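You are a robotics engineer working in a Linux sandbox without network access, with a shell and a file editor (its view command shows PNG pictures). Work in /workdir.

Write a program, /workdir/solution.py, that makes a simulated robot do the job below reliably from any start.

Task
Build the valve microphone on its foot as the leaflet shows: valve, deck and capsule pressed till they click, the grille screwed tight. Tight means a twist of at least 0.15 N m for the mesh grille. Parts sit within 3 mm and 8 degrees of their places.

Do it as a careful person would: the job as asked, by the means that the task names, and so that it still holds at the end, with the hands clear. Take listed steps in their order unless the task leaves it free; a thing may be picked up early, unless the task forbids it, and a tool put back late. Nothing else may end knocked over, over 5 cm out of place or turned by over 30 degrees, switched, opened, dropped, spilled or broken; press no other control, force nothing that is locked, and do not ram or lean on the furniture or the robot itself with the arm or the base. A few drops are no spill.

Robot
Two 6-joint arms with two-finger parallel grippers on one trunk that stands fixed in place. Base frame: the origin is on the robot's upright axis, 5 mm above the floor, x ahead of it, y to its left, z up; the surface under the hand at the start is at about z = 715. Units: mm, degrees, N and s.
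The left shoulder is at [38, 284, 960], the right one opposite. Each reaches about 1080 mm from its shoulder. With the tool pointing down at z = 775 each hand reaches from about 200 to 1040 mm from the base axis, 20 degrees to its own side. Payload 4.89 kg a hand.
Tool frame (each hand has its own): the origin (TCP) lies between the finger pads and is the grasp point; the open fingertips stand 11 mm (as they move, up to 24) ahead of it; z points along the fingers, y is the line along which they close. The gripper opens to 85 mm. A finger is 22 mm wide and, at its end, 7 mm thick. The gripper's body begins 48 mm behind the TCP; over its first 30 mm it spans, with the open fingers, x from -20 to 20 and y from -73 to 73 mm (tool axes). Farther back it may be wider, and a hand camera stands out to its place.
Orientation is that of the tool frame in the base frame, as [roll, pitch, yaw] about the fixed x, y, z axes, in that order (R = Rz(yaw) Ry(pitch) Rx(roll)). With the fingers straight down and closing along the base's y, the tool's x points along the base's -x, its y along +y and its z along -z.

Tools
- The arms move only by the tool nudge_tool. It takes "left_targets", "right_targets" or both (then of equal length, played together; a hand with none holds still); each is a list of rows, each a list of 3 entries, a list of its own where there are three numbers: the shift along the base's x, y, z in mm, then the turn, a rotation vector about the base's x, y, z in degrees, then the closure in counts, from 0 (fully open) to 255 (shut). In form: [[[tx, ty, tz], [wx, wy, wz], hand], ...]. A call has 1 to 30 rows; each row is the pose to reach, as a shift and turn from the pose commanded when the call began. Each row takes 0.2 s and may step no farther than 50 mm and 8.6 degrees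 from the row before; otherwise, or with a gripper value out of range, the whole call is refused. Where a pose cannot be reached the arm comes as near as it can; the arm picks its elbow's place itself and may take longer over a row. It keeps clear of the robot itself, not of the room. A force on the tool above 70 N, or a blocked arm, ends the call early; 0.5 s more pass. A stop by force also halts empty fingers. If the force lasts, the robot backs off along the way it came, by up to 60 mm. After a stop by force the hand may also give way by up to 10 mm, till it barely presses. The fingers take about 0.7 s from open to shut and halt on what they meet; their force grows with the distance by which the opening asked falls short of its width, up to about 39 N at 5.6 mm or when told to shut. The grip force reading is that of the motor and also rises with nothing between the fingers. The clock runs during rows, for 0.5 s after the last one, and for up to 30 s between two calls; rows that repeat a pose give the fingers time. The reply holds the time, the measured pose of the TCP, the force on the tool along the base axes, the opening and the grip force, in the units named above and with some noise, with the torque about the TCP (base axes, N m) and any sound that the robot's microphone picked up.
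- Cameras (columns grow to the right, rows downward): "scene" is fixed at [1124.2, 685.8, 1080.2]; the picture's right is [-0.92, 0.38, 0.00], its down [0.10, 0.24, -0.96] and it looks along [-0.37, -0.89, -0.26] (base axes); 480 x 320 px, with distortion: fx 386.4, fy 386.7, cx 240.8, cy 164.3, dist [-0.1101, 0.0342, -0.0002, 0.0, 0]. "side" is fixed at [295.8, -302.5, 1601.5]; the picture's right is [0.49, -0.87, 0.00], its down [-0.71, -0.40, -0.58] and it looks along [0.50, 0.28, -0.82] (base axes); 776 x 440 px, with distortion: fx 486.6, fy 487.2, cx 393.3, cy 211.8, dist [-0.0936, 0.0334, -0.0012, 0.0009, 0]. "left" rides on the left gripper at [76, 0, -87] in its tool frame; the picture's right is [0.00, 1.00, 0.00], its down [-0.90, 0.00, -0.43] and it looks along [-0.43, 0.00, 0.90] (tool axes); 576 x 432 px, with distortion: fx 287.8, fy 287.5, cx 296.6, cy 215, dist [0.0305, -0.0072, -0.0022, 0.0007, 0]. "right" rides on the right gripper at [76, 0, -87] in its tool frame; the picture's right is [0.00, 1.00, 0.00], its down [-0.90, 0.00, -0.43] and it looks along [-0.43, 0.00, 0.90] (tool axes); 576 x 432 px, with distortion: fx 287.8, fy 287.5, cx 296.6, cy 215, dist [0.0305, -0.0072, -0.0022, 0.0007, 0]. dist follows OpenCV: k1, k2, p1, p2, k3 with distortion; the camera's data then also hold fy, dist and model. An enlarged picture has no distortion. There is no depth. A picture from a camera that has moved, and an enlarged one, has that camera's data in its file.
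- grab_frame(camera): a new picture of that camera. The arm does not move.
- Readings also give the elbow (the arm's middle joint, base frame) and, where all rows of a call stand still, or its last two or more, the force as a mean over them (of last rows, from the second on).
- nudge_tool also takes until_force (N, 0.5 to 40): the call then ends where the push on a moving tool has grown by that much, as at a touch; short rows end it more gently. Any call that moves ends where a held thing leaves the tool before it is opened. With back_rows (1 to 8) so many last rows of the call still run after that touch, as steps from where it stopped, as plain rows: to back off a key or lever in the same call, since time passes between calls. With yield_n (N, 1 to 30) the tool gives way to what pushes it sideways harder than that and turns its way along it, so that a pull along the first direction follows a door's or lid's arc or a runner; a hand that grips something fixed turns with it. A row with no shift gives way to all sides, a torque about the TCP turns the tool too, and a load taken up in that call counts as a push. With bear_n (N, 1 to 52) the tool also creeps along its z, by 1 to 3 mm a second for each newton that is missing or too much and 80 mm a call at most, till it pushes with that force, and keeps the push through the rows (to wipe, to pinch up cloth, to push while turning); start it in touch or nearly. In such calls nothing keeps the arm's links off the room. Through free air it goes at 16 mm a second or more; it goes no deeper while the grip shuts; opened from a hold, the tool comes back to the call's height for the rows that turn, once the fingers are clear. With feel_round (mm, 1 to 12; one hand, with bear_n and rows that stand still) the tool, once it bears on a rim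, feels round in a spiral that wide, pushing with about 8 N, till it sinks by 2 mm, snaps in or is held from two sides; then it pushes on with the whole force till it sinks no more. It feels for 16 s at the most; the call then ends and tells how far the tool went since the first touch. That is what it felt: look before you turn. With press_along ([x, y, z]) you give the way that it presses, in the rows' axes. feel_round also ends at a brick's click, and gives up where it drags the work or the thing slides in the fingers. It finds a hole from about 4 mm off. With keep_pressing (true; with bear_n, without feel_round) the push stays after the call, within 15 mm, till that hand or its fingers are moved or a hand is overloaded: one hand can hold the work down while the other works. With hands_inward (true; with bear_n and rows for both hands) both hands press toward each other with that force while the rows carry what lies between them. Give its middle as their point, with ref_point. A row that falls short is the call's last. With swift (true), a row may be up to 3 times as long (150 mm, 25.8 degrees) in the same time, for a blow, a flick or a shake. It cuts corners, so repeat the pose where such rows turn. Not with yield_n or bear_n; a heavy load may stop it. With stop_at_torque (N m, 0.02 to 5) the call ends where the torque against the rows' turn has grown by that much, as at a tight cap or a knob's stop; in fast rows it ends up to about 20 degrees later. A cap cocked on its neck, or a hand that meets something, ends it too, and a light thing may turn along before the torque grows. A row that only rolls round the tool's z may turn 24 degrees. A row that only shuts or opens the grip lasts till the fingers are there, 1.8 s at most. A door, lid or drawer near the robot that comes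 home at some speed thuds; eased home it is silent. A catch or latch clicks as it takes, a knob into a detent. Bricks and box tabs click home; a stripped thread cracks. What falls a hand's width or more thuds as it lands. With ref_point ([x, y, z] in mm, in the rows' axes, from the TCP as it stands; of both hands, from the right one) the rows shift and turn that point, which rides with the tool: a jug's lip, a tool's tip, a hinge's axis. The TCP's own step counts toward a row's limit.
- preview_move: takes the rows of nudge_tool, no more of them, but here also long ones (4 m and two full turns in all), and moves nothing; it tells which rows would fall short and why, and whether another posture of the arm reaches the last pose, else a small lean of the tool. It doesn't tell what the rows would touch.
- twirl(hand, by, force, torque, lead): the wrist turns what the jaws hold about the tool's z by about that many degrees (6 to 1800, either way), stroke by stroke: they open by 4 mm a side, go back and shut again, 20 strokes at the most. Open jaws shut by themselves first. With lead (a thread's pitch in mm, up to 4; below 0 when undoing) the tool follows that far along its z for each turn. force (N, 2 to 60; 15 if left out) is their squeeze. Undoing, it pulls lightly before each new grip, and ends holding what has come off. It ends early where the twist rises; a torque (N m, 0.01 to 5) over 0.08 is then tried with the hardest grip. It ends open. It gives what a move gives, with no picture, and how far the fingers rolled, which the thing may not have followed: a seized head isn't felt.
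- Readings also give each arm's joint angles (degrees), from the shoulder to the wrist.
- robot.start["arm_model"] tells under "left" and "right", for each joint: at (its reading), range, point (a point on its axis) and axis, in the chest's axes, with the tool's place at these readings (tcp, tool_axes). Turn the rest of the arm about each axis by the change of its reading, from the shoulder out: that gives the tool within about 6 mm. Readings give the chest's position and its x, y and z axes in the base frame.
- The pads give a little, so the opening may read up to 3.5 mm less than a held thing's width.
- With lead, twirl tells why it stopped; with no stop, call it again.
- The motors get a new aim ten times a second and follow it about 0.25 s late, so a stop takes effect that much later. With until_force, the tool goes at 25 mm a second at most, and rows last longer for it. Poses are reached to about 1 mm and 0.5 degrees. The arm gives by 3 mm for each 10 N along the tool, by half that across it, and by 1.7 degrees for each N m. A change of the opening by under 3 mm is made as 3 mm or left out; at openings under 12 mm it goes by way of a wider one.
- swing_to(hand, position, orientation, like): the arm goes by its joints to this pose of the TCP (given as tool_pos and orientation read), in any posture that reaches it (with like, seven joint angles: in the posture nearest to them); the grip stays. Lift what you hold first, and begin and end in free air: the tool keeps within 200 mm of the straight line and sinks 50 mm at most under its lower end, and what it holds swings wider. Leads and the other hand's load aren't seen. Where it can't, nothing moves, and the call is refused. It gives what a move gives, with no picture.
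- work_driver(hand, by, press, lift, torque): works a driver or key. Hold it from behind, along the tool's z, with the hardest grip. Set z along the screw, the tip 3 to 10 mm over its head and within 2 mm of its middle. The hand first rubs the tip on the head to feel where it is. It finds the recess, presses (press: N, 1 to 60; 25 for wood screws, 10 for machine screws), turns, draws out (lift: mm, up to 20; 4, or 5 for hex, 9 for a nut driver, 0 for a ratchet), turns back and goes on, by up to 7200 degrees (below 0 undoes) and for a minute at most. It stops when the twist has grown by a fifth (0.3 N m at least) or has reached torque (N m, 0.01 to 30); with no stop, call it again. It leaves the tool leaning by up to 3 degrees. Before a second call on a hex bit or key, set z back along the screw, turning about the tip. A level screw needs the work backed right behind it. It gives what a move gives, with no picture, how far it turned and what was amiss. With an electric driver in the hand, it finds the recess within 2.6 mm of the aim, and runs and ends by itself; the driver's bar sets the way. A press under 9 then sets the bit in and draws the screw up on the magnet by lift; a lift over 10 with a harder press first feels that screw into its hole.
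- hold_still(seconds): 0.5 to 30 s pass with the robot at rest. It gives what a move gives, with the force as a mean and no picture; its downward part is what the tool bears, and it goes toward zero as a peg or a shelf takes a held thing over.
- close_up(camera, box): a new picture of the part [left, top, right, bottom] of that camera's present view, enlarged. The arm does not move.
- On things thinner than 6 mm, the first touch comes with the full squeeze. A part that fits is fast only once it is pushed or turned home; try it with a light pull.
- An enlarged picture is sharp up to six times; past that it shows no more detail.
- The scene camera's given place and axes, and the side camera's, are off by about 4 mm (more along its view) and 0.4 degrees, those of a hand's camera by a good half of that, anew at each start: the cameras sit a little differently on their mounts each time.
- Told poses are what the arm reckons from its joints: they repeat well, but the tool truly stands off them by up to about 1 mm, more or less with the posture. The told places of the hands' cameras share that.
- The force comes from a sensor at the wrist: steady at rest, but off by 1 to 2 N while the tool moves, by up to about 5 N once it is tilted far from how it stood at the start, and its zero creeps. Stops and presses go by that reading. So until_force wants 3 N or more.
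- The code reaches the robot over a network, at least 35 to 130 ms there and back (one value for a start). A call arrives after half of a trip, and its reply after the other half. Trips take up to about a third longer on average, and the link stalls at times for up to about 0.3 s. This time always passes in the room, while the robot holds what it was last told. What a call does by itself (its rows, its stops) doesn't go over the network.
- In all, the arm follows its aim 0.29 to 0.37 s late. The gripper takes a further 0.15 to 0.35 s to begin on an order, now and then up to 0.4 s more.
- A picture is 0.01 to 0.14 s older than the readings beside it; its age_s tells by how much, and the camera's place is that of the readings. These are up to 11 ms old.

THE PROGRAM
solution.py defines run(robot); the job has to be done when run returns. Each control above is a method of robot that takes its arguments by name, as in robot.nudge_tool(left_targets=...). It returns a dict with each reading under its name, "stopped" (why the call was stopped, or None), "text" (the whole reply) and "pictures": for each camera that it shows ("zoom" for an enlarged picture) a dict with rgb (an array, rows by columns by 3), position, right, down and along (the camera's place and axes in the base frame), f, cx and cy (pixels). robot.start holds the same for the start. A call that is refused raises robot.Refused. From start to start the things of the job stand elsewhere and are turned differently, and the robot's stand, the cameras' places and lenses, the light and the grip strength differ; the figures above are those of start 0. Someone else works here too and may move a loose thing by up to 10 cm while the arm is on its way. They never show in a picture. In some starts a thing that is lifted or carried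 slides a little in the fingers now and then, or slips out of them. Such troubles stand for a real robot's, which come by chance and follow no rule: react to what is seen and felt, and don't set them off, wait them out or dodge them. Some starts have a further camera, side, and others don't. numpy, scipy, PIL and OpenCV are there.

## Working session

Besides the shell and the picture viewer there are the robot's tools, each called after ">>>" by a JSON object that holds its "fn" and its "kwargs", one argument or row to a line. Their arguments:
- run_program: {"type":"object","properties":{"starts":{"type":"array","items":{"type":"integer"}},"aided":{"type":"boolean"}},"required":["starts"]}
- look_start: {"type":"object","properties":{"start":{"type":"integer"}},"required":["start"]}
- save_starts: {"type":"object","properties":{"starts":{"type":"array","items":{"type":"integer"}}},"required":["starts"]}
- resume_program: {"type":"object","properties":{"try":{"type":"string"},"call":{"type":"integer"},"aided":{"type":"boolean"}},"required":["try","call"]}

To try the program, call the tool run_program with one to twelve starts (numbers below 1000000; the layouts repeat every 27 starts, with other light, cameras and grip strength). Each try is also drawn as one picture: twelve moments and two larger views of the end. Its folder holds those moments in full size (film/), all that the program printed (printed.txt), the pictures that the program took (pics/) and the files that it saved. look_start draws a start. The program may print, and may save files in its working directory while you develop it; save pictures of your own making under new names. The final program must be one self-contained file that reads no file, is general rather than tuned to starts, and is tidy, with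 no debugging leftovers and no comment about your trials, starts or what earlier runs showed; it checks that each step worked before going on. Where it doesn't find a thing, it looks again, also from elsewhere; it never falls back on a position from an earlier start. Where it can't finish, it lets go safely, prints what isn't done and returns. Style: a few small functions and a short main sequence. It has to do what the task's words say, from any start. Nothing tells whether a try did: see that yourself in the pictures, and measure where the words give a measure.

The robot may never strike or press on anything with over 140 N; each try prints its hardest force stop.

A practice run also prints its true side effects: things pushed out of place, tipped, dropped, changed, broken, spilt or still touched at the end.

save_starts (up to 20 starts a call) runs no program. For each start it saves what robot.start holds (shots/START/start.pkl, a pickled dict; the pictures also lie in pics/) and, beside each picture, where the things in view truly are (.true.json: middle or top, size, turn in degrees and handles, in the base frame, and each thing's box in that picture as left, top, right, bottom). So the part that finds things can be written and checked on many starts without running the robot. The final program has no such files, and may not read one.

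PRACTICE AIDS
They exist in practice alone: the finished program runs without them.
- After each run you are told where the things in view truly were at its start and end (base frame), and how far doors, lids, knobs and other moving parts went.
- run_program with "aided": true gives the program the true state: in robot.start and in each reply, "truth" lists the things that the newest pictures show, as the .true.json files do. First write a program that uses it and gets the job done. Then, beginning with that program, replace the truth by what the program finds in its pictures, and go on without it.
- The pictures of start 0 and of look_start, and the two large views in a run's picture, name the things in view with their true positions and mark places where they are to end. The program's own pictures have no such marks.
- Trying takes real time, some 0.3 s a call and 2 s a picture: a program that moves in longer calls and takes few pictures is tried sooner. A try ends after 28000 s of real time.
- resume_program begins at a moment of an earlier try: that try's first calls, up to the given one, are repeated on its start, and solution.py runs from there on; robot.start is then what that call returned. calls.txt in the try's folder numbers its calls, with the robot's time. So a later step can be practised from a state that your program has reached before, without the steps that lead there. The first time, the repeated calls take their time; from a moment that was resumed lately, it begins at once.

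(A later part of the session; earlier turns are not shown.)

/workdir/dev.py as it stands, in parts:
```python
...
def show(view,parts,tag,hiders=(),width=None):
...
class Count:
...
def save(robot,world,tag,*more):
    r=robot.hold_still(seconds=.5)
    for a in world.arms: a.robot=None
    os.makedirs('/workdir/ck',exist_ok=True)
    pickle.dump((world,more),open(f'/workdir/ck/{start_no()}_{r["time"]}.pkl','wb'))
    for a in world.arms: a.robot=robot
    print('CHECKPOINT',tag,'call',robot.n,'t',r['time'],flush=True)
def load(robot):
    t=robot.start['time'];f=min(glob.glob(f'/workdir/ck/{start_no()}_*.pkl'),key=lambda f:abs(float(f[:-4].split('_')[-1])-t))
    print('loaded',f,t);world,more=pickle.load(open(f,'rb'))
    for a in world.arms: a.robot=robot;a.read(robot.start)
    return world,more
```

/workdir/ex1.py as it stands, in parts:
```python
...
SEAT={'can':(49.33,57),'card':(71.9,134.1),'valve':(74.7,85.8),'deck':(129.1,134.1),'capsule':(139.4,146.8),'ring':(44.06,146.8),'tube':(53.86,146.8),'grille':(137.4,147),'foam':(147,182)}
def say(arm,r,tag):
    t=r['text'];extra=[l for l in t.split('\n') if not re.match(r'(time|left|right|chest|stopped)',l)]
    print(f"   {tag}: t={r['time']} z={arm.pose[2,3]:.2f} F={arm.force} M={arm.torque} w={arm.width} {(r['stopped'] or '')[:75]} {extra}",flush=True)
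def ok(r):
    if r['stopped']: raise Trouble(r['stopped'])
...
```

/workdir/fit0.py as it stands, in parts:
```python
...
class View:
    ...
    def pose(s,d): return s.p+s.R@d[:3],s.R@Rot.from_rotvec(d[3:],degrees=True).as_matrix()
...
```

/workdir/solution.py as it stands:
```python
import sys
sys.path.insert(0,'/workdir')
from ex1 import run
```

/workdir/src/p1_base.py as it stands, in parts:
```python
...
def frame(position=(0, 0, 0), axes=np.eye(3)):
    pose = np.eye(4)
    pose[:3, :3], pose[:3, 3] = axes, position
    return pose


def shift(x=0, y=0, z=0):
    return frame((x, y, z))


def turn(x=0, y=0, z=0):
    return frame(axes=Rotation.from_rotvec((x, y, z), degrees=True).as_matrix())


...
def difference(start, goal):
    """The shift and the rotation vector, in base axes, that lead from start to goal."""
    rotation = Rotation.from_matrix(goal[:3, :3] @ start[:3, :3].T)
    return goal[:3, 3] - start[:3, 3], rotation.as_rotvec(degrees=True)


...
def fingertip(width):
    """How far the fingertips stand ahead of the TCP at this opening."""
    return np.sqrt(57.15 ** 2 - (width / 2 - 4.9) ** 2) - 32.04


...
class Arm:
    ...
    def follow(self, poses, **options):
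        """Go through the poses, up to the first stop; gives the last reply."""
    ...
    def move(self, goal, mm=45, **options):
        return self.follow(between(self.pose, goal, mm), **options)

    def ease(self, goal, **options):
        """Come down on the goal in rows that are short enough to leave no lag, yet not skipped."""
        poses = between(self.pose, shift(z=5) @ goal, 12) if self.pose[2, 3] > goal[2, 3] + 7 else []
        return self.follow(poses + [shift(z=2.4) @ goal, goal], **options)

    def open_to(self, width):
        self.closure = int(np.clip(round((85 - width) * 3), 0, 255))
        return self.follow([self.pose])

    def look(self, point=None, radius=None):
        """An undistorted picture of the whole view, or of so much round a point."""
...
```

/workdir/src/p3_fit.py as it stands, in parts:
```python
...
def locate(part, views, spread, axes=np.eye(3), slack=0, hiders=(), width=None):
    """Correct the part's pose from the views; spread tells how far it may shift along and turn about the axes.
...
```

>>> {"fn": "run_program", "kwargs": {
  "starts": [7,15]
}}

```text
start 7: the program crashed; ended at 212 s after 170 calls; force stops 0; side effects: vm ring is still touched; picture: runs/012_start7/film.png
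truly, at the start (base frame, mm): transformer can middle [757.0, 416.0, 731.0], turned -156.0 degrees; round circuit card middle [937.0, 546.0, 727.0], turned -47.0 degrees; trim ring middle [639.0, 235.0, 734.0], turned 94.0 degrees; body tube middle [766.0, 122.0, 774.0], turned 159.0 degrees; foam windscreen middle [856.0, 158.0, 758.0], turned -132.0 degrees; miniature valve middle [901.0, 371.0, 755.0], turned -132.0 degrees; capsule deck middle [1038.0, 304.0, 741.0], turned 82.0 degrees; microphone capsule middle [950.0, 129.0, 729.0], turned -111.0 degrees; mesh grille middle [654.0, 98.0, 745.0], turned 176.0 degrees; yellow duster middle [753.0, -67.0, 737.0], its own corners [[692.0, -138.0, 720.0], [750.0, -50.0, 720.0], [867.0, -40.0, 720.0], [748.0, -171.0, 720.0]], 30% lying open; coiled lead middle [864.0, -258.0, 1130.0], turned -42.0 degrees
truly, at the end (base frame, mm): transformer can middle [832.0, 293.0, 794.0], turned -132.0 degrees; round circuit card middle [833.0, 293.0, 812.0], turned 48.0 degrees; trim ring middle [832.0, 293.0, 913.0], turned 102.0 degrees; body tube middle [766.0, 122.0, 774.0], turned 159.0 degrees; foam windscreen middle [856.0, 158.0, 758.0], turned -132.0 degrees; miniature valve middle [832.0, 293.0, 835.0], turned -86.0 degrees; capsule deck middle [832.0, 293.0, 871.0], turned 48.0 degrees; microphone capsule middle [832.0, 293.0, 884.0], turned -118.0 degrees; mesh grille middle [654.0, 98.0, 745.0], turned 176.0 degrees; microphone foot middle [832.0, 293.0, 800.0], turned -132.0 degrees; microphone job board middle [851.0, 276.0, 726.0], turned -132.0 degrees; capsule holder middle [978.0, 302.0, 737.0], turned -132.0 degrees; microphone leaflet middle [1126.0, 100.0, 852.0], turned -137.0 degrees; yellow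 duster middle [753.0, -67.0, 737.0], its own corners [[692.0, -138.0, 720.0], [750.0, -50.0, 720.0], [867.0, -40.0, 720.0], [748.0, -171.0, 720.0]], 30% lying open; coiled lead middle [864.0, -258.0, 1130.0], turned -42.0 degrees
.27]), array([-1.34, -0.25,  0.77])) -0.5471410270619175
  inhand 0.8006672192645329 (array([-0.02,  0.22,  0.13]), array([-0.61,  0.11,  0.35])) -0.6270842238225858
  foot 0.8117679268973215 (array([0.17, 0.13, 0.04]), array([ 0.02,  0.01, -0.09]))
  inhand 0.7911107680376839 (array([-0.  ,  0.06,  0.03]), array([-0.13,  0.03,  0.07])) -0.6444808147982116
  foot 0.8185834563180302 (array([ 0.25, -0.12,  0.16]), array([ 0.  ,  0.  , -0.12]))
CHECKPOINT capsule call 145 t 175.6
   hover: t=176.5 z=919.80 F=[ 1.1 -0.1 -0.2] M=[-0.01  0.1  -0.01] w=30.0  []
   touch 145.78 [0.31 0.13]: t=177.9 z=915.30 F=[ 1.8  0.3 -0.1] M=[-0.02  0.21 -0.01] w=30.0 stopped in row 4 (left hand): the force on the tool changed by as much as w []
   bear 140.60 [0.47 0.34]: t=180.2 z=910.00 F=[-2.5  0.3  9.1] M=[ 0.02  0.29 -0.01] w=30.0  []
   bear 140.61 [0.6  0.39]: t=182.4 z=910.00 F=[-3.   0.9 15.8] M=[-0.05  0.36 -0.06] w=30.0  []
   bear 140.53 [0.79 0.3 ]: t=184.6 z=909.90 F=[-4.1  0.7 24.9] M=[-0.01  0.39 -0.02] w=30.0  []
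   bear 140.45 [0.92 0.31]: t=186.9 z=909.80 F=[-4.6  0.7 31.5] M=[0.02 0.4  0.  ] w=30.0  []
   open: t=189.0 z=910.10 F=[1.7 0.  0.3] M=[-0.02  0.19 -0.02] w=38.9  []
  seated 0.8925716302333734 [ -0.25  -0.38 140.95]
ring plan 2.907785631993071 (1.4, 42, np.int64(255), np.int64(135))
  pre 100 0.1480972410217533 (array([ 1.44,  1.17, -0.11]), array([ 0.64, -0.5 , -0.  ])) -0.153380668740489
   grip: t=206.7 z=753.60 F=[ 1.1 -0.3  0.1] M=[ 0.03  0.12 -0.01] w=48.5  []
  inhand 0.17065974901307304 (array([ 1.4 , -0.15, -0.43]), array([ 0.12, -0.8 , -0.11])) -0.1900669831716524
Traceback (most recent call last):
  File "/workdir/ex1.py", line 88, in run
    held,seat=above(world,arm,part,held,seat,built)
              ~~~~~^^^^^^^^^^^^^^^^^^^^^^^^^^^^^^^^
  File "/workdir/ex1.py", line 68, in above
    ok(arm.ease(foot.pose@rel@shift(z=dz)@inv(held),until_force=5))
    ~~^^^^^^^^^^^^^^^^^^^^^^^^^^^^^^^^^^^^^^^^^^^^^^^^^^^^^^^^^^^^^
  File "/workdir/ex1.py", line 7, in ok
    if r['stopped']: raise Trouble(r['stopped'])
                     ^^^^^^^^^^^^^^^^^^^^^^^^^^^
mic.Trouble: stopped in row 3 (left hand): the force on the tool changed by as much as was asked; the commanded pose now lies on the row's line, as far along as the tool got

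start 15: the program ran to its end; ended at 440 s after 268 calls; force stops 0; side effects: none; picture: runs/012_start15/film.png
truly, at the start (base frame, mm): transformer can middle [958.0, 145.0, 733.0], turned -88.0 degrees; round circuit card middle [1062.0, 258.0, 729.0], turned -164.0 degrees; trim ring middle [630.0, 281.0, 716.0], turned -57.0 degrees; body tube middle [808.0, 107.0, 763.0], turned -23.0 degrees; foam windscreen middle [690.0, -8.0, 736.0], turned -140.0 degrees; miniature valve middle [913.0, 306.0, 744.0], turned -135.0 degrees; capsule deck middle [785.0, 369.0, 720.0], turned 124.0 degrees; microphone capsule middle [770.0, 296.0, 732.0], turned 34.0 degrees; mesh grille middle [610.0, 114.0, 736.0], turned 61.0 degrees; yellow duster middle [735.0, -125.0, 729.0], its own corners [[669.0, -191.0, 712.0], [733.0, -107.0, 712.0], [850.0, -105.0, 712.0], [723.0, -228.0, 712.0]], 30% lying open; coiled lead middle [832.0, -322.0, 1121.0], turned -45.0 degrees
truly, at the end (base frame, mm): transformer can middle [836.0, 229.0, 782.0], turned -43.0 degrees; round circuit card middle [837.0, 230.0, 799.0], turned -146.0 degrees; trim ring middle [836.0, 230.0, 770.0], turned -71.0 degrees; body tube middle [837.0, 230.0, 815.0], turned -25.0 degrees; foam windscreen middle [837.0, 229.0, 896.0], turned -120.0 degrees; miniature valve middle [837.0, 230.0, 817.0], turned -102.0 degrees; capsule deck middle [836.0, 230.0, 856.0], turned 34.0 degrees; microphone capsule middle [836.0, 230.0, 868.0], turned 20.0 degrees; mesh grille middle [836.0, 230.0, 881.0], turned -39.0 degrees; microphone foot middle [836.0, 230.0, 787.0], turned -146.0 degrees; microphone job board middle [854.0, 212.0, 717.0], turned -135.0 degrees; capsule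 holder middle [986.0, 232.0, 728.0], turned -135.0 degrees; coiled lead middle [832.0, -322.0, 1121.0], turned -45.0 degrees; microphone leaflet middle [1137.0, 39.0, 844.0], turned -134.0 degrees
=747.40 F=[ 0.2  0.6 -0.2] M=[-0.08  0.04  0.  ] w=45.6  []
  inhand 0.7289710748391073 (array([-0.01,  0.21,  0.08]), array([-0.03,  0.03, -0.  ])) -0.1600298322770067
  inhand 0.7339959066422259 (array([-0.02,  0.04,  0.07]), array([-0.03,  0.08, -0.  ])) -0.2316260658238789
  foot 0.6898608488195083 (array([-0.24, -0.46, -0.02]), array([-0.01,  0.03, -0.03]))
  inhand 0.7400877660634566 (array([ 0.  ,  0.01, -0.01]), array([-0.01,  0.  , -0.  ])) -0.2220272350434015
  foot 0.7102542575314749 (array([0.28, 0.21, 0.04]), array([-0.01,  0.02,  0.05]))
CHECKPOINT grille call 232 t 302.0
   hover: t=303.0 z=902.40 F=[-0.1 -0.3 -1.2] M=[0.03 0.   0.02] w=45.6  []
   touch 143.16 [ 0.23 -0.47]: t=304.6 z=896.20 F=[-0.5 -0.1 -0.2] M=[ 0.04 -0.07 -0.01] w=45.6 stopped in row 5 (left hand): the force on the tool changed by as much as w []
CHECKPOINT twirl call 235 t 305.6
   twirl 142.24 [-0.46  0.01]: t=361.1 z=895.30 F=[-0.6  0.5 -0.3] M=[-0.08 -0.09  0.  ] w=67.6  ['fingers rolled: 720.0', 'strokes: 6']
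   twirl 141.62 [-1.15 -0.14]: t=403.1 z=894.70 F=[ 0.2  0.  -0.5] M=[ 0.    0.   -0.02] w=67.6 the twist at the wrist rose to the torque asked for ['fingers rolled: 430.0', 'strokes: 5']
   open: t=404.5 z=894.70 F=[-0.1  0.3 -0.3] M=[-0.03 -0.03 -0.01] w=55.6  []
  seated 0.7696413068629023 [  0.09  -0.24 139.68]
foam plan -10.743603405602066 (14, 0, np.int64(120), np.int64(135))
  pre 100 0.8801211188821232 (array([ 0.96,  0.01, -0.3 ]), array([ 0.11, -0.11, -0.  ])) 0.31015473414892714
   grip: t=423.4 z=744.50 F=[ 0.1 -0.1  0.6] M=[0.01 0.   0.  ] w=50.0  []
  inhand 0.3472007147156366 (array([-0.19, -0.24, -0.75]), array([-0.03, -0.3 , -0.  ])) 1.0180918143836193
  inhand 0.40206039868868315 (array([-0.05,  0.05, -0.04]), array([-0.03, -0.22, -0.  ])) 1.0556336289701997
  foot 0.6399139174841401 (array([-0.45, -0.14, -0.04]), array([ 0.  ,  0.07, -0.09]))
  inhand 0.3688202271094689 (array([-0.1 ,  0.04, -0.11]), array([-0.08, -0.04, -0.  ])) 1.1513009571314234
  foot 0.6130212726015033 (array([ 0.35, -0.16,  0.01]), array([-0.  ,  0.08,  0.41]))
CHECKPOINT foam call 262 t 431.6
   hover: t=432.6 z=934.30 F=[-0.5  0.2  1.2] M=[-0.05 -0.06  0.  ] w=50.4  []
   touch 153.26 [ 0.89 -1.13]: t=436.2 z=902.30 F=[-0.6 -0.2  0. ] M=[ 0.06 -0.05 -0.01] w=56.8 stopped in row 15 (left hand): the force on the tool changed by as much as  []
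   open: t=437.5 z=902.30 F=[-0.3 -0.8 -1.2] M=[ 0.12 -0.04  0.  ] w=65.6  []
  seated 0.8311107827605103 [ -0.27   0.64 151.37]
```

```bash
cd /workdir && for s in 7 15; do cat $(ls -d runs/*_start$s | tail -1)/printed.txt | grep -v -E "^  (inhand|foot)|grip:|hover:|open:|File|\^\^" | cut -c1-260; done
```

```text
pads 0.9490567161923363 (array([3.02, 1.31, 1.87]), array([0.17, 0.36, 0.05]))
0.6194837767356017
foot 0.8664202668464561 1.0201569116104638 [831.11 294.35 730.  ] (array([3.06, 0.85, 1.9 ]), array([ 0.02,  0.33, -0.1 ]))
foot 0.8658667877237259 1.020182930417603 [831.11 294.36 729.99] (array([3.05, 0.85, 1.9 ]), array([ 0.02,  0.33, -0.1 ]))
can plan -6.393472061314349 (14.8, 0, np.int64(165), np.int64(165))
  pre 100 0.752548652359202 (array([ 0.05,  0.55, -1.36]), array([-0.4 , -0.05, -0.  ])) 0.3114873965016896
   touch 49.59 [0.43 0.11]: t=42.9 z=820.60 F=[-0.2 -0.3  1. ] M=[0.01 0.   0.01] w=21.1 stopped in row 7 (left hand): the force on the tool changed by as much as w []
  seated 0.9517074976211939 [ 0.27 -0.01 49.74]
card plan -8.274175853928636 (4.2, 0, np.int64(0), np.int64(180))
  pre 100 0.8276860023162582 (array([-0.53,  0.65, -1.09]), array([0.17, 0.1 , 0.51])) -0.6125073854970927
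   touch 73.07 [0.68 0.11]: t=76.1 z=832.90 F=[0.5 0.2 1.3] M=[-0.03  0.1   0.01] w=24.1 stopped in row 29 (left hand): the force on the tool changed by as much as  []
  seated 0.9017236882990057 [-0.23 -0.1  73.56]
valve plan -10.307910829241267 (18, 0, np.int64(135), np.int64(180))
  pre 100 0.8720560288967047 (array([-0.5 ,  0.87, -1.2 ]), array([0.18, 0.06, 0.  ])) -0.2728473371606786
CHECKPOINT valve call 85 t 103.3
   touch 83.95 [ 0.17 -0.47]: t=105.9 z=859.50 F=[ 0.3 -0.2 -0.1] M=[0.02 0.06 0.01] w=18.5 stopped in row 5 (left hand): the force on the tool changed by as much as w []
   bear 82.58 [ 0.82 -0.42]: t=108.1 z=858.10 F=[-0.8  0.3  7.8] M=[-0.02  0.14 -0.01] w=18.5  []
   bear 80.32 [ 0.92 -0.52]: t=110.4 z=855.80 F=[-3.8  0.8 15.1] M=[-0.05  0.2   0.01] w=18.5  []
   bear 78.26 [ 0.93 -0.3 ]: t=112.7 z=853.70 F=[-2.9  0.9 24.5] M=[-0.03  0.2   0.01] w=18.5  []
   bear 78.07 [ 1.13 -0.21]: t=114.9 z=853.50 F=[-6.3  0.9 32.3] M=[-0.06  0.41  0.01] w=18.5  []
  seated 0.917646675466377 [ 0.    0.52 79.37]
deck plan -3.4491732964884108 (2.5, 30, np.int64(300), np.int64(120))
  pre -70 0.9331201298840206 (array([-0.1 ,  1.01, -0.97]), array([-0.06,  0.12, -0.  ])) -0.2559079374116333
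CHECKPOINT deck call 116 t 142.1
   touch 130.13 [ 0.49 -0.19]: t=144.7 z=889.10 F=[2.2 0.7 0.9] M=[-0.06  0.24 -0.08] w=40.3 stopped in row 5 (left hand): the force on the tool changed by as much as w []
   bear 129.85 [ 0.59 -0.06]: t=146.9 z=888.80 F=[1.1 0.5 7.4] M=[-0.05  0.2  -0.06] w=40.3  []
   bear 129.26 [ 0.34 -0.04]: t=149.2 z=888.20 F=[ 0.9 -0.2 15. ] M=[ 0.05  0.3  -0.01] w=40.3  ['heard: snap']
  seated 0.9439515830272466 [ -0.2   -0.19 128.66]
capsule plan -0.511117001388361 (8.6, 30, np.int64(120), np.int64(135))
  pre -100 0.7872875391510483 (array([-0.19,  0.97, -0.16]), array([-0.46,  0.26, -0.  ])) -0.2772844310824322
CHECKPOINT capsule call 145 t 175.6
   touch 145.78 [0.31 0.13]: t=177.9 z=915.30 F=[ 1.8  0.3 -0.1] M=[-0.02  0.21 -0.01] w=30.0 stopped in row 4 (left hand): the force on the tool changed by as much as w []
   bear 140.60 [0.47 0.34]: t=180.2 z=910.00 F=[-2.5  0.3  9.1] M=[ 0.02  0.29 -0.01] w=30.0  []
   bear 140.61 [0.6  0.39]: t=182.4 z=910.00 F=[-3.   0.9 15.8] M=[-0.05  0.36 -0.06] w=30.0  []
   bear 140.53 [0.79 0.3 ]: t=184.6 z=909.90 F=[-4.1  0.7 24.9] M=[-0.01  0.39 -0.02] w=30.0  []
   bear 140.45 [0.92 0.31]: t=186.9 z=909.80 F=[-4.6  0.7 31.5] M=[0.02 0.4  0.  ] w=30.0  []
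  seated 0.8925716302333734 [ -0.25  -0.38 140.95]
ring plan 2.907785631993071 (1.4, 42, np.int64(255), np.int64(135))
  pre 100 0.1480972410217533 (array([ 1.44,  1.17, -0.11]), array([ 0.64, -0.5 , -0.  ])) -0.153380668740489
Traceback (most recent call last):
mic.Trouble: stopped in row 3 (left hand): the force on the tool changed by as much as was asked; the commanded pose now lies on the row's line, as far along as the tool got
pads 0.9521185102916899 (array([ 0.1 ,  2.21, -2.82]), array([0.02, 0.08, 0.24]))
0.7445292592820749
foot 0.8435589378505517 0.9686191699833482 [836.68 230.57 721.33] (array([ 0.18,  2.  , -2.76]), array([-0.05,  0.02,  0.18]))
foot 0.8428784491929194 0.96870335306047 [836.69 230.57 721.33] (array([ 0.19,  2.  , -2.76]), array([-0.05,  0.02,  0.18]))
can plan -4.782379131546616 (14.8, 15, np.int64(75), np.int64(180))
  pre -70 0.8847409446767512 (array([-0.23,  0.42,  0.  ]), array([-0.25,  0.04, -0.  ])) -0.34695668199693275
   touch 49.48 [ 0.28 -0.25]: t=44.9 z=809.00 F=[-0.1 -0.3  0.7] M=[ 0.04 -0.03 -0.02] w=20.0 stopped in row 7 (left hand): the force on the tool changed by as much as w []
  seated 0.8979066931683084 [ 0.21  0.25 49.53]
card plan -3.2554459440081747 (4.2, 30, np.int64(165), np.int64(165))
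  pre -40 0.9087591558118784 (array([0.95, 0.24, 0.2 ]), array([-0.17,  0.05, -0.01])) -0.31240318815784124
   touch 72.64 [0.15 0.39]: t=75.4 z=821.50 F=[-0.1  0.   0.4] M=[ 0.04 -0.03 -0.04] w=22.0 stopped in row 28 (left hand): the force on the tool changed by as much as  []
  seated 0.8874365823310718 [-0.32 -0.33 72.81]
valve plan -10.33171399553873 (18, 0, np.int64(135), np.int64(180))
  pre 100 0.8127787603848222 (array([ 0.5 ,  0.4 , -0.67]), array([ 0.01, -0.09,  0.  ])) 0.041904092166329225
CHECKPOINT valve call 85 t 103.1
   touch 75.78 [0.06 0.28]: t=106.1 z=838.30 F=[ 0.  -0.2  0.3] M=[0.06 0.   0.  ] w=17.2 stopped in row 8 (left hand): the force on the tool changed by as much as w []
   bear 75.26 [0.27 0.08]: t=108.4 z=837.80 F=[-0.3 -0.7  6.4] M=[0.15 0.   0.  ] w=17.2  []
   bear 73.61 [ 0.78 -0.22]: t=110.7 z=836.20 F=[-1.2  0.3 15.7] M=[ 0.06  0.06 -0.03] w=17.2  ['heard: snap']
  seated 0.8598351912064985 [-0.29  0.4  75.3 ]
deck plan -7.0456760678402555 (2.5, 0, np.int64(225), np.int64(45))
  pre 100 0.9440716795764964 (array([ 0.77, -0.27, -0.42]), array([ 0.09, -0.15, -0.  ])) 0.02423353858501314
CHECKPOINT deck call 114 t 138.2
   touch 129.75 [-0.21 -0.76]: t=140.8 z=872.80 F=[-0.2 -0.7  0.6] M=[ 0.11 -0.04  0.  ] w=38.0 stopped in row 5 (left hand): the force on the tool changed by as much as w []
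   bear 129.65 [-0.07 -0.86]: t=143.1 z=872.70 F=[-1.7  0.   7.3] M=[ 0.03  0.03 -0.03] w=38.0  []
   bear 129.54 [-0.02 -0.96]: t=145.4 z=872.60 F=[-3.6  0.  16.3] M=[ 0.09  0.1  -0.04] w=38.0  []
   bear 129.54 [ 0.07 -1.16]: t=147.7 z=872.60 F=[-2.4  0.4 23.3] M=[ 0.1   0.08 -0.04] w=38.0  []
   bear 128.41 [ 0.26 -1.26]: t=149.9 z=871.50 F=[-4.3  0.3 31.2] M=[ 0.14  0.04 -0.02] w=38.0  []
  seated 0.9568235698499178 [ -0.39   0.77 130.13]
capsule plan -7.026554215951552 (8.6, 0, np.int64(330), np.int64(135))
  pre 100 0.8467957491701749 (array([ 0.39,  0.03, -0.07]), array([ 0.07, -0.17, -0.  ])) -0.1306575324183442
CHECKPOINT capsule call 145 t 181.1
   touch 141.91 [ 0.52 -0.25]: t=183.7 z=891.80 F=[-0.8  0.   0.9] M=[ 0.02 -0.06  0.  ] w=28.8 stopped in row 6 (left hand): the force on the tool changed by as much as w []
   bear 141.70 [ 0.42 -0.21]: t=186.0 z=891.60 F=[0.5 0.  9. ] M=[-0.04 -0.06  0.  ] w=28.8  []
   bear 141.60 [ 0.98 -0.41]: t=188.3 z=891.50 F=[-0.4  0.3 15.9] M=[-0.05  0.02  0.01] w=28.8  []
   bear 141.49 [ 0.98 -0.51]: t=190.6 z=891.40 F=[-2.4  1.  25.1] M=[-0.04  0.1   0.01] w=28.8  []
   bear 138.50 [ 1.65 -0.61]: t=192.8 z=888.50 F=[-1.1  1.1 30. ] M=[-0.04  0.06  0.  ] w=28.4  []
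  seated 0.8051697726076749 [ -0.3    0.24 142.58]
ring plan 2.793765018427697 (1.4, 42, np.int64(60), np.int64(135))
  pre 100 0.900190003712972 (array([ 0.2 , -0.34,  0.22]), array([ 0.  , -0.05, -0.  ])) -0.41884699553319626
CHECKPOINT ring call 176 t 223.2
   touch 45.40 [0.12 0.08]: t=234.2 z=789.30 F=[ 0.8 -0.5  1.2] M=[0.07 0.16 0.03] w=46.8 stopped in row 14 (left hand): the force on the tool changed by as much as  []
  seated 0.8977341337832149 [ 0.06 -0.1  45.18]
tube plan -9.452072900061616 (55, 0, np.int64(15), np.int64(135))
  pre 100 0.9217813117439255 (array([0.47, 0.59, 0.11]), array([ 0.01, -0.07,  0.  ])) -0.3440373370863842
CHECKPOINT tube call 204 t 263.2
   touch 54.62 [ 0.53 -0.1 ]: t=273.4 z=849.40 F=[0.2 0.  0.1] M=[-0.02 -0.01  0.  ] w=44.8 stopped in row 10 (left hand): the force on the tool changed by as much as  []
  seated 0.8565781943163081 [-0.24  0.03 55.47]
grille plan -10.786337747852611 (14, 0, np.int64(315), np.int64(135))
  pre 100 0.7078388384512138 (array([ 0.78,  0.5 , -0.33]), array([ 0.02, -0.07, -0.  ])) -0.07589929253357877
CHECKPOINT grille call 232 t 302.0
   touch 143.16 [ 0.23 -0.47]: t=304.6 z=896.20 F=[-0.5 -0.1 -0.2] M=[ 0.04 -0.07 -0.01] w=45.6 stopped in row 5 (left hand): the force on the tool changed by as much as w []
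CHECKPOINT twirl call 235 t 305.6
   twirl 142.24 [-0.46  0.01]: t=361.1 z=895.30 F=[-0.6  0.5 -0.3] M=[-0.08 -0.09  0.  ] w=67.6  ['fingers rolled: 720.0', 'strokes: 6']
   twirl 141.62 [-1.15 -0.14]: t=403.1 z=894.70 F=[ 0.2  0.  -0.5] M=[ 0.    0.   -0.02] w=67.6 the twist at the wrist rose to the torque asked for ['fingers rolled: 430.0', 'strokes: 5']
  seated 0.7696413068629023 [  0.09  -0.24 139.68]
foam plan -10.743603405602066 (14, 0, np.int64(120), np.int64(135))
  pre 100 0.8801211188821232 (array([ 0.96,  0.01, -0.3 ]), array([ 0.11, -0.11, -0.  ])) 0.31015473414892714
CHECKPOINT foam call 262 t 431.6
   touch 153.26 [ 0.89 -1.13]: t=436.2 z=902.30 F=[-0.6 -0.2  0. ] M=[ 0.06 -0.05 -0.01] w=56.8 stopped in row 15 (left hand): the force on the tool changed by as much as  []
  seated 0.8311107827605103 [ -0.27   0.64 151.37]
```

```bash
cd /workdir && cat > ex3.py <<'E'
from ex1 import *
def run(robot):
    robot=Count(robot);world,(arm,other,built,held,seat,w)=load(robot)
    foot=built[0];s=foot.size;n=list(SEAT)[len(built)-1];part=world.parts[n]
    def depth(): return ((arm.pose@held)[:3,3]-foot.pose[:3,3])[2]/s,((arm.pose@held)[:2,3]-foot.pose[:2,3])
    def seen():
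        v=arm.look(part.middle,part.reach+15)
        print('  seated',locate(part,[v],[.3,.3,4,1,1,.01,.3],slack=4,hiders=built,width=arm.width),(inv(foot.pose)@part.pose)[:3,3]/s,difference(seat,part.pose)[1]);show(v,[part],n+'_seated',built,arm.width)
    say(arm,arm.move(seat@shift(z=(SEAT[n][1]-SEAT[n][0])*s+3)@inv(held)),'hover')
    r=arm.move(seat@shift(z=-6)@inv(held),mm=2.5,until_force=4);say(arm,r,'touch %.2f %s'%depth())
    part.pose=arm.pose@held
    if n=='valve':
        r=arm.follow([arm.pose]*6,bear_n=6,press_along=[0,0,-1]);say(arm,r,'bear %.2f %s'%depth());part.pose=arm.pose@held
    say(arm,arm.open_to(w+8),'open');ok(arm.move(shift(z=45)@arm.pose));seen()
    arm.open_to(0)
    top=frame(part.pose[:3,3]+UP*part.height,arm.pose[:3,:3])@shift(z=-fingertip(0));held=inv(top)@part.pose
    ok(arm.ease(shift(z=5)@top));r=arm.move(shift(z=-10)@top,mm=2.5,until_force=4);say(arm,r,'tips %.2f %s'%depth())
    for f in (8,14,20,26,32,38,44,50):
        r=arm.follow([arm.pose]*8,bear_n=f,press_along=[0,0,-1]);say(arm,r,'bear %.2f %s'%depth())
        if 'snap' in r['text'] or r['stopped']: break
    ok(arm.move(shift(z=45)@arm.pose));arm.open_to(40);seen()
E
sed -i 's/ex1/ex3/' solution.py; grep -n hold_still runs/012_start7/calls.txt runs/012_start15/calls.txt | cut -c1-150
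```

```text
runs/012_start7/calls.txt:85:85 103.3 s hold_still
runs/012_start7/calls.txt:116:116 142.1 s hold_still
runs/012_start7/calls.txt:145:145 175.6 s hold_still
runs/012_start15/calls.txt:85:85 103.1 s hold_still
runs/012_start15/calls.txt:114:114 138.2 s hold_still
runs/012_start15/calls.txt:145:145 181.1 s hold_still
runs/012_start15/calls.txt:176:176 223.2 s hold_still
runs/012_start15/calls.txt:204:204 263.2 s hold_still
runs/012_start15/calls.txt:232:232 302.0 s hold_still
runs/012_start15/calls.txt:235:235 305.6 s hold_still
runs/012_start15/calls.txt:262:262 431.6 s hold_still
```

>>> {"fn": "resume_program", "kwargs": {
  "try": "012_start7",
  "call": 85
}}

```text
start 7: the program ran to its end; ended at 126 s after 16 calls; force stops 0; side effects: none; picture: runs/013_start7/film.png
truly, at the start (base frame, mm): transformer can middle [757.0, 416.0, 731.0], turned -156.0 degrees; round circuit card middle [937.0, 546.0, 727.0], turned -47.0 degrees; trim ring middle [639.0, 235.0, 734.0], turned 94.0 degrees; body tube middle [766.0, 122.0, 774.0], turned 159.0 degrees; foam windscreen middle [856.0, 158.0, 758.0], turned -132.0 degrees; miniature valve middle [901.0, 371.0, 755.0], turned -132.0 degrees; capsule deck middle [1038.0, 304.0, 741.0], turned 82.0 degrees; microphone capsule middle [950.0, 129.0, 729.0], turned -111.0 degrees; mesh grille middle [654.0, 98.0, 745.0], turned 176.0 degrees; yellow duster middle [753.0, -67.0, 737.0], its own corners [[692.0, -138.0, 720.0], [750.0, -50.0, 720.0], [867.0, -40.0, 720.0], [748.0, -171.0, 720.0]], 30% lying open; coiled lead middle [864.0, -258.0, 1130.0], turned -42.0 degrees
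truly, at the end (base frame, mm): transformer can middle [831.0, 293.0, 794.0], turned -132.0 degrees; round circuit card middle [831.0, 293.0, 812.0], turned 48.0 degrees; trim ring middle [639.0, 235.0, 734.0], turned 94.0 degrees; body tube middle [766.0, 122.0, 774.0], turned 159.0 degrees; foam windscreen middle [856.0, 158.0, 758.0], turned -132.0 degrees; miniature valve middle [832.0, 293.0, 831.0], turned -86.0 degrees; capsule deck middle [1038.0, 304.0, 741.0], turned 82.0 degrees; microphone capsule middle [950.0, 129.0, 729.0], turned -111.0 degrees; mesh grille middle [654.0, 98.0, 745.0], turned 176.0 degrees; microphone foot middle [831.0, 293.0, 800.0], turned -132.0 degrees; microphone job board middle [851.0, 276.0, 726.0], turned -132.0 degrees; capsule holder middle [978.0, 302.0, 737.0], turned -132.0 degrees; microphone leaflet middle [1126.0, 100.0, 852.0], turned -137.0 degrees; yellow duster middle [753.0, -67.0, 737.0], its own corners [[692.0, -138.0, 720.0], [750.0, -50.0, 720.0], [867.0, -40.0, 720.0], [748.0, -171.0, 720.0]], 30% lying open; coiled lead middle [864.0, -258.0, 1130.0], turned -42.0 degrees
loaded /workdir/ck/7_103.3.pkl 103.3
   hover: t=104.2 z=864.80 F=[-0.1  0.4  0.1] M=[-0.06 -0.01  0.01] w=18.5  []
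   touch 83.46 [ 0.37 -0.07]: t=105.9 z=859.00 F=[0.4 0.2 0.2] M=[-0.04  0.06  0.  ] w=18.5 stopped in row 5 (left hand): the force on the tool changed by as much as w []
   bear 83.07 [ 0.77 -0.07]: t=107.7 z=858.60 F=[-0.9  0.   6.2] M=[0.01 0.09 0.01] w=18.5  []
   open: t=109.6 z=858.90 F=[0.2 0.1 0.5] M=[-0.02  0.04  0.  ] w=26.6  []
  seated 0.9153542006311338 [-0.28  0.27 83.62] [ 0.05 -0.95 -0.15]
   tips 82.83 [ 0.45 -0.3 ]: t=114.7 z=885.30 F=[0.  0.5 1.2] M=[-0.08  0.01  0.  ] w=0.0 stopped in row 5 (left hand): the force on the tool changed by as much as w []
   bear 82.34 [ 0.62 -0.29]: t=116.9 z=884.80 F=[-0.1 -0.1  8. ] M=[0.02 0.03 0.01] w=0.0  []
   bear 79.89 [ 1.37 -0.36]: t=119.2 z=882.30 F=[ 0.2  0.2 14.5] M=[-0.03  0.04  0.01] w=0.0  []
   bear 79.11 [2.44 0.17]: t=121.4 z=881.50 F=[ 0.6 -0.1 19.6] M=[-0.04  0.07  0.  ] w=0.0  []
   bear 74.41 [ 2.52 -0.14]: t=123.7 z=876.70 F=[ 1.   0.1 21.2] M=[-0.02  0.08  0.  ] w=0.0  ['heard: snap']
  seated 0.7832930297851562 [ 0.3  -0.26 75.74] [ 0.81  1.43 -0.16]
```

>>> {"fn": "resume_program", "kwargs": {
  "try": "012_start15",
  "call": 114
}}

```text
start 15: the program ran to its end; ended at 164 s after 17 calls; force stops 0; side effects: none; picture: runs/014_start15/film.png
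truly, at the start (base frame, mm): transformer can middle [958.0, 145.0, 733.0], turned -88.0 degrees; round circuit card middle [1062.0, 258.0, 729.0], turned -164.0 degrees; trim ring middle [630.0, 281.0, 716.0], turned -57.0 degrees; body tube middle [808.0, 107.0, 763.0], turned -23.0 degrees; foam windscreen middle [690.0, -8.0, 736.0], turned -140.0 degrees; miniature valve middle [913.0, 306.0, 744.0], turned -135.0 degrees; capsule deck middle [785.0, 369.0, 720.0], turned 124.0 degrees; microphone capsule middle [770.0, 296.0, 732.0], turned 34.0 degrees; mesh grille middle [610.0, 114.0, 736.0], turned 61.0 degrees; yellow duster middle [735.0, -125.0, 729.0], its own corners [[669.0, -191.0, 712.0], [733.0, -107.0, 712.0], [850.0, -105.0, 712.0], [723.0, -228.0, 712.0]], 30% lying open; coiled lead middle [832.0, -322.0, 1121.0], turned -45.0 degrees
truly, at the end (base frame, mm): transformer can middle [837.0, 230.0, 782.0], turned -32.0 degrees; round circuit card middle [837.0, 230.0, 799.0], turned -135.0 degrees; trim ring middle [630.0, 281.0, 716.0], turned -57.0 degrees; body tube middle [808.0, 107.0, 763.0], turned -23.0 degrees; foam windscreen middle [690.0, -8.0, 736.0], turned -140.0 degrees; miniature valve middle [837.0, 230.0, 817.0], turned -91.0 degrees; capsule deck middle [837.0, 230.0, 855.0], turned 45.0 degrees; microphone capsule middle [770.0, 296.0, 732.0], turned 34.0 degrees; mesh grille middle [610.0, 114.0, 736.0], turned 61.0 degrees; microphone foot middle [837.0, 230.0, 787.0], turned -135.0 degrees; microphone job board middle [854.0, 212.0, 717.0], turned -135.0 degrees; capsule holder middle [986.0, 233.0, 728.0], turned -135.0 degrees; microphone leaflet middle [1137.0, 39.0, 844.0], turned -134.0 degrees; coiled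 lead middle [832.0, -322.0, 1121.0], turned -45.0 degrees; yellow duster middle [735.0, -125.0, 729.0], its own corners [[669.0, -191.0, 712.0], [733.0, -107.0, 712.0], [850.0, -105.0, 712.0], [723.0, -228.0, 712.0]], 30% lying open
loaded /workdir/ck/15_138.2.pkl 138.2
   hover: t=139.2 z=880.50 F=[-0.3 -0.5 -0.9] M=[ 0.04 -0.04 -0.02] w=38.0  []
   touch 129.65 [-0.21 -0.66]: t=140.9 z=872.70 F=[ 0.2 -1.4  0.5] M=[ 0.05  0.01 -0.01] w=38.0 stopped in row 5 (left hand): the force on the tool changed by as much as w []
   open: t=142.1 z=873.00 F=[-0.4  0.1 -0.8] M=[-0.03 -0.07 -0.01] w=46.8  []
  seated 0.9257748126983643 [ -0.06  -0.09 128.86] [-0.   -0.11  0.18]
   tips 129.52 [ 0.12 -0.81]: t=147.7 z=888.90 F=[-0.3  0.3  1.2] M=[-0.04 -0.01 -0.01] w=0.0 stopped in row 4 (left hand): the force on the tool changed by as much as w []
   bear 129.42 [ 0.4  -1.01]: t=150.0 z=888.80 F=[-1.3 -0.1  7.8] M=[ 0.06  0.05 -0.02] w=0.0  []
   bear 129.32 [ 0.57 -1.01]: t=152.3 z=888.70 F=[-3.2  0.6 14.8] M=[ 0.    0.08 -0.01] w=0.0  []
   bear 129.32 [ 0.57 -0.98]: t=154.6 z=888.70 F=[-3.4 -1.5 18.7] M=[ 0.02  0.13 -0.04] w=0.0  []
   bear 129.21 [ 0.74 -1.08]: t=156.9 z=888.60 F=[-5.  -0.7 25.8] M=[-0.02  0.14  0.  ] w=0.0  []
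   bear 129.11 [ 0.79 -1.09]: t=159.2 z=888.50 F=[-3.4 -0.4 32.6] M=[-0.04  0.16 -0.03] w=0.0  []
   bear 128.28 [ 0.52 -1.11]: t=161.4 z=887.70 F=[-7.1 -0.6 37.8] M=[ 0.    0.28 -0.01] w=0.0  ['heard: snap']
  seated 0.9257719341077303 [ -0.03   0.33 128.06] [ 0.05 -0.06  0.18]
```

```bash
cd /workdir
cat > ex3.py <<'E'
from ex1 import *
def run(robot):
    robot=Count(robot);world,(arm,other,built,held,seat,w)=load(robot)
    foot=built[0];s=foot.size;n=list(SEAT)[len(built)-1];part=world.parts[n]
    def depth(): return ((arm.pose@held)[:3,3]-foot.pose[:3,3])[2]/s,((arm.pose@held)[:2,3]-foot.pose[:2,3])
    def footyaw():
        v=arm.look(foot.pose[:3,3]+UP*50,75)
    total=0;print(arm.joints)
    def roll(a,rate,**k):
        n=int(np.ceil(abs(a)/rate));return arm.follow([arm.pose@turn(z=a*i/n) for i in range(1,n+1)],**k)
    sg=None
    for k in range(6):
        q=arm.joints[5]
        if sg is None:
            r=roll(10,10);sg=np.sign(arm.joints[5]-q);q=arm.joints[5];total+=10;print('sg',sg)
        else:
            arm.open_to(w+8);roll(-(160+sg*q),23);arm.open_to(0);q=arm.joints[5]
        left=min(160-sg*q,1060-total)
        for j in range(4):
            q0=arm.joints[5];r=roll(left/4,23,bear_n=3,stop_at_torque=.08);total+=abs(arm.joints[5]-q0);say(arm,r,'run %d %.2f %s'%(total,*depth()))
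            if r['stopped']: break
        if r['stopped'] or total>1050: break
    arm.open_to(w+8);roll(-(160+sg*arm.joints[5]),23);arm.open_to(0)
    save(robot,world,'tight',arm,other,built,held,seat,w)
    for k in range(50):
        q0=arm.joints[5];r=arm.follow([arm.pose@turn(z=a) for a in (2,4,6,6)],bear_n=15);total+=abs(arm.joints[5]-q0);say(arm,r,'slow %d %.2f %s'%(total,*depth()))
        if r['stopped'] or 'heard' in r['text'] or abs(arm.torque[2])>.9: break
E
```

```text
(no output)
```

>>> {"fn": "resume_program", "kwargs": {
  "try": "012_start15",
  "call": 235
}}

```text
start 15: the program ran to its end; ended at 431 s after 80 calls; force stops 0; side effects: vm tube is still touched; vm grille is still touched; picture: runs/015_start15/film.png
truly, at the start (base frame, mm): transformer can middle [958.0, 145.0, 733.0], turned -88.0 degrees; round circuit card middle [1062.0, 258.0, 729.0], turned -164.0 degrees; trim ring middle [630.0, 281.0, 716.0], turned -57.0 degrees; body tube middle [808.0, 107.0, 763.0], turned -23.0 degrees; foam windscreen middle [690.0, -8.0, 736.0], turned -140.0 degrees; miniature valve middle [913.0, 306.0, 744.0], turned -135.0 degrees; capsule deck middle [785.0, 369.0, 720.0], turned 124.0 degrees; microphone capsule middle [770.0, 296.0, 732.0], turned 34.0 degrees; mesh grille middle [610.0, 114.0, 736.0], turned 61.0 degrees; yellow duster middle [735.0, -125.0, 729.0], its own corners [[669.0, -191.0, 712.0], [733.0, -107.0, 712.0], [850.0, -105.0, 712.0], [723.0, -228.0, 712.0]], 30% lying open; coiled lead middle [832.0, -322.0, 1121.0], turned -45.0 degrees
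truly, at the end (base frame, mm): round circuit card middle [838.0, 230.0, 799.0], turned 72.0 degrees; trim ring middle [838.0, 231.0, 770.0], turned 145.0 degrees; body tube middle [839.0, 230.0, 815.0], turned -172.0 degrees; foam windscreen middle [690.0, -8.0, 736.0], turned -140.0 degrees; miniature valve middle [838.0, 230.0, 817.0], turned 116.0 degrees; capsule deck middle [839.0, 230.0, 858.0], turned -110.0 degrees; microphone capsule middle [839.0, 230.0, 870.0], turned -124.0 degrees; mesh grille middle [838.0, 229.0, 883.0], turned 174.0 degrees; microphone foot middle [839.0, 231.0, 787.0], turned 71.0 degrees; microphone job board middle [854.0, 212.0, 717.0], turned -136.0 degrees; capsule holder middle [986.0, 232.0, 728.0], turned -136.0 degrees; microphone leaflet middle [1137.0, 39.0, 844.0], turned -134.0 degrees; coiled lead middle [832.0, -322.0, 1121.0], turned -45.0 degrees; yellow duster middle [735.0, -125.0, 729.0], its own corners [[669.0, -191.0, 712.0], [733.0, -107.0, 712.0], [850.0, -105.0, 712.0], [723.0, -228.0, 712.0]], 30% lying open
F=[ 0.9 -1.7 14.6] M=[-0.23 -0.04  0.7 ] w=45.2  []
   slow 1220 129.36 [2.49 1.35]: t=397.5 z=882.80 F=[ 1.1 -1.5 15.4] M=[-0.27 -0.07  0.7 ] w=45.6  []
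   slow 1226 129.26 [2.3  1.19]: t=398.9 z=882.70 F=[ 0.8 -1.4 14.9] M=[-0.3  -0.04  0.73] w=45.6  []
   slow 1232 129.17 [2.02 1.47]: t=400.4 z=882.60 F=[ 0.7 -0.1 15.1] M=[-0.22 -0.01  0.71] w=45.6  []
   slow 1238 128.96 [2.27 1.58]: t=401.9 z=882.40 F=[ 1.3  0.3 14.6] M=[-0.26 -0.05  0.7 ] w=45.6  []
   slow 1244 128.85 [1.86 1.36]: t=403.4 z=882.30 F=[ 1.3 -2.2 14.6] M=[-0.2   0.02  0.7 ] w=45.6  []
   slow 1250 128.56 [1.97 1.52]: t=404.9 z=882.00 F=[ 1.2  0.1 15.7] M=[-0.25  0.06  0.72] w=45.6  []
   slow 1256 127.73 [2.02 2.06]: t=406.3 z=881.20 F=[-1.5 -0.1 13.2] M=[-0.21 -0.1   0.5 ] w=46.0  []
   slow 1262 126.19 [1.61 2.71]: t=407.8 z=879.70 F=[-1.4  0.2 13.5] M=[-0.16  0.    0.43] w=46.4  []
   slow 1269 124.34 [1.91 3.06]: t=409.3 z=877.90 F=[-0.4  1.9 14.2] M=[-0.01  0.16  0.28] w=46.0  []
   slow 1275 123.00 [1.9  3.44]: t=410.8 z=876.60 F=[-1.2  2.5 14.4] M=[-0.05  0.01  0.15] w=45.2  []
   slow 1280 122.89 [2.51 2.86]: t=412.2 z=876.50 F=[ 1.1  0.5 16. ] M=[-0.16 -0.15  0.57] w=44.8  []
   slow 1286 122.59 [2.48 2.83]: t=413.7 z=876.20 F=[ 0.3 -0.5 14.2] M=[-0.11 -0.06  0.69] w=44.8  []
   slow 1292 122.60 [2.7  2.58]: t=415.2 z=876.20 F=[ 0.2  0.  14.6] M=[-0.05 -0.12  0.71] w=44.8  []
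   slow 1298 122.60 [2.67 2.67]: t=416.6 z=876.20 F=[ 0.5  0.6 14.9] M=[-0.1  -0.27  0.72] w=44.8  []
   slow 1304 122.62 [3.33 2.98]: t=418.1 z=876.20 F=[ 0.1 -0.3 14.2] M=[ 0.   -0.37  0.7 ] w=44.8  []
   slow 1310 122.94 [4.1  3.03]: t=419.6 z=876.50 F=[ 0.3  1.  14. ] M=[-0.2  -0.37  0.69] w=44.8  []
   slow 1316 123.04 [4.24 2.81]: t=421.1 z=876.60 F=[ 2.9 -0.2 15.8] M=[-0.02 -0.31  0.74] w=44.8  []
   slow 1322 123.14 [4.35 2.55]: t=422.5 z=876.70 F=[ 0.1  1.  15.7] M=[-0.21 -0.39  0.73] w=44.8  []
   slow 1328 123.25 [4.52 2.31]: t=424.0 z=876.80 F=[ 2.8 -1.3 15.4] M=[-0.21 -0.46  0.68] w=44.8  []
   slow 1333 123.45 [4.49 2.63]: t=425.5 z=877.00 F=[ 2.5  0.7 15.3] M=[-0.22 -0.47  0.72] w=44.8  []
   slow 1340 123.56 [4.45 2.42]: t=427.0 z=877.10 F=[-0.5  1.  16.4] M=[-0.48 -0.38  0.66] w=44.8  []
   slow 1346 123.77 [4.34 2.43]: t=428.5 z=877.30 F=[ 0.3  1.3 15.8] M=[-0.52 -0.32  0.67] w=44.8  []
   slow 1351 123.89 [4.47 2.61]: t=429.9 z=877.40 F=[ 3.4 -1.1 16.2] M=[-0.22 -0.33  0.7 ] w=44.8  []
   slow 1358 124.09 [4.47 2.42]: t=431.4 z=877.60 F=[ 0.4 -0.6 15.3] M=[-0.42 -0.35  0.64] w=44.8  []
```

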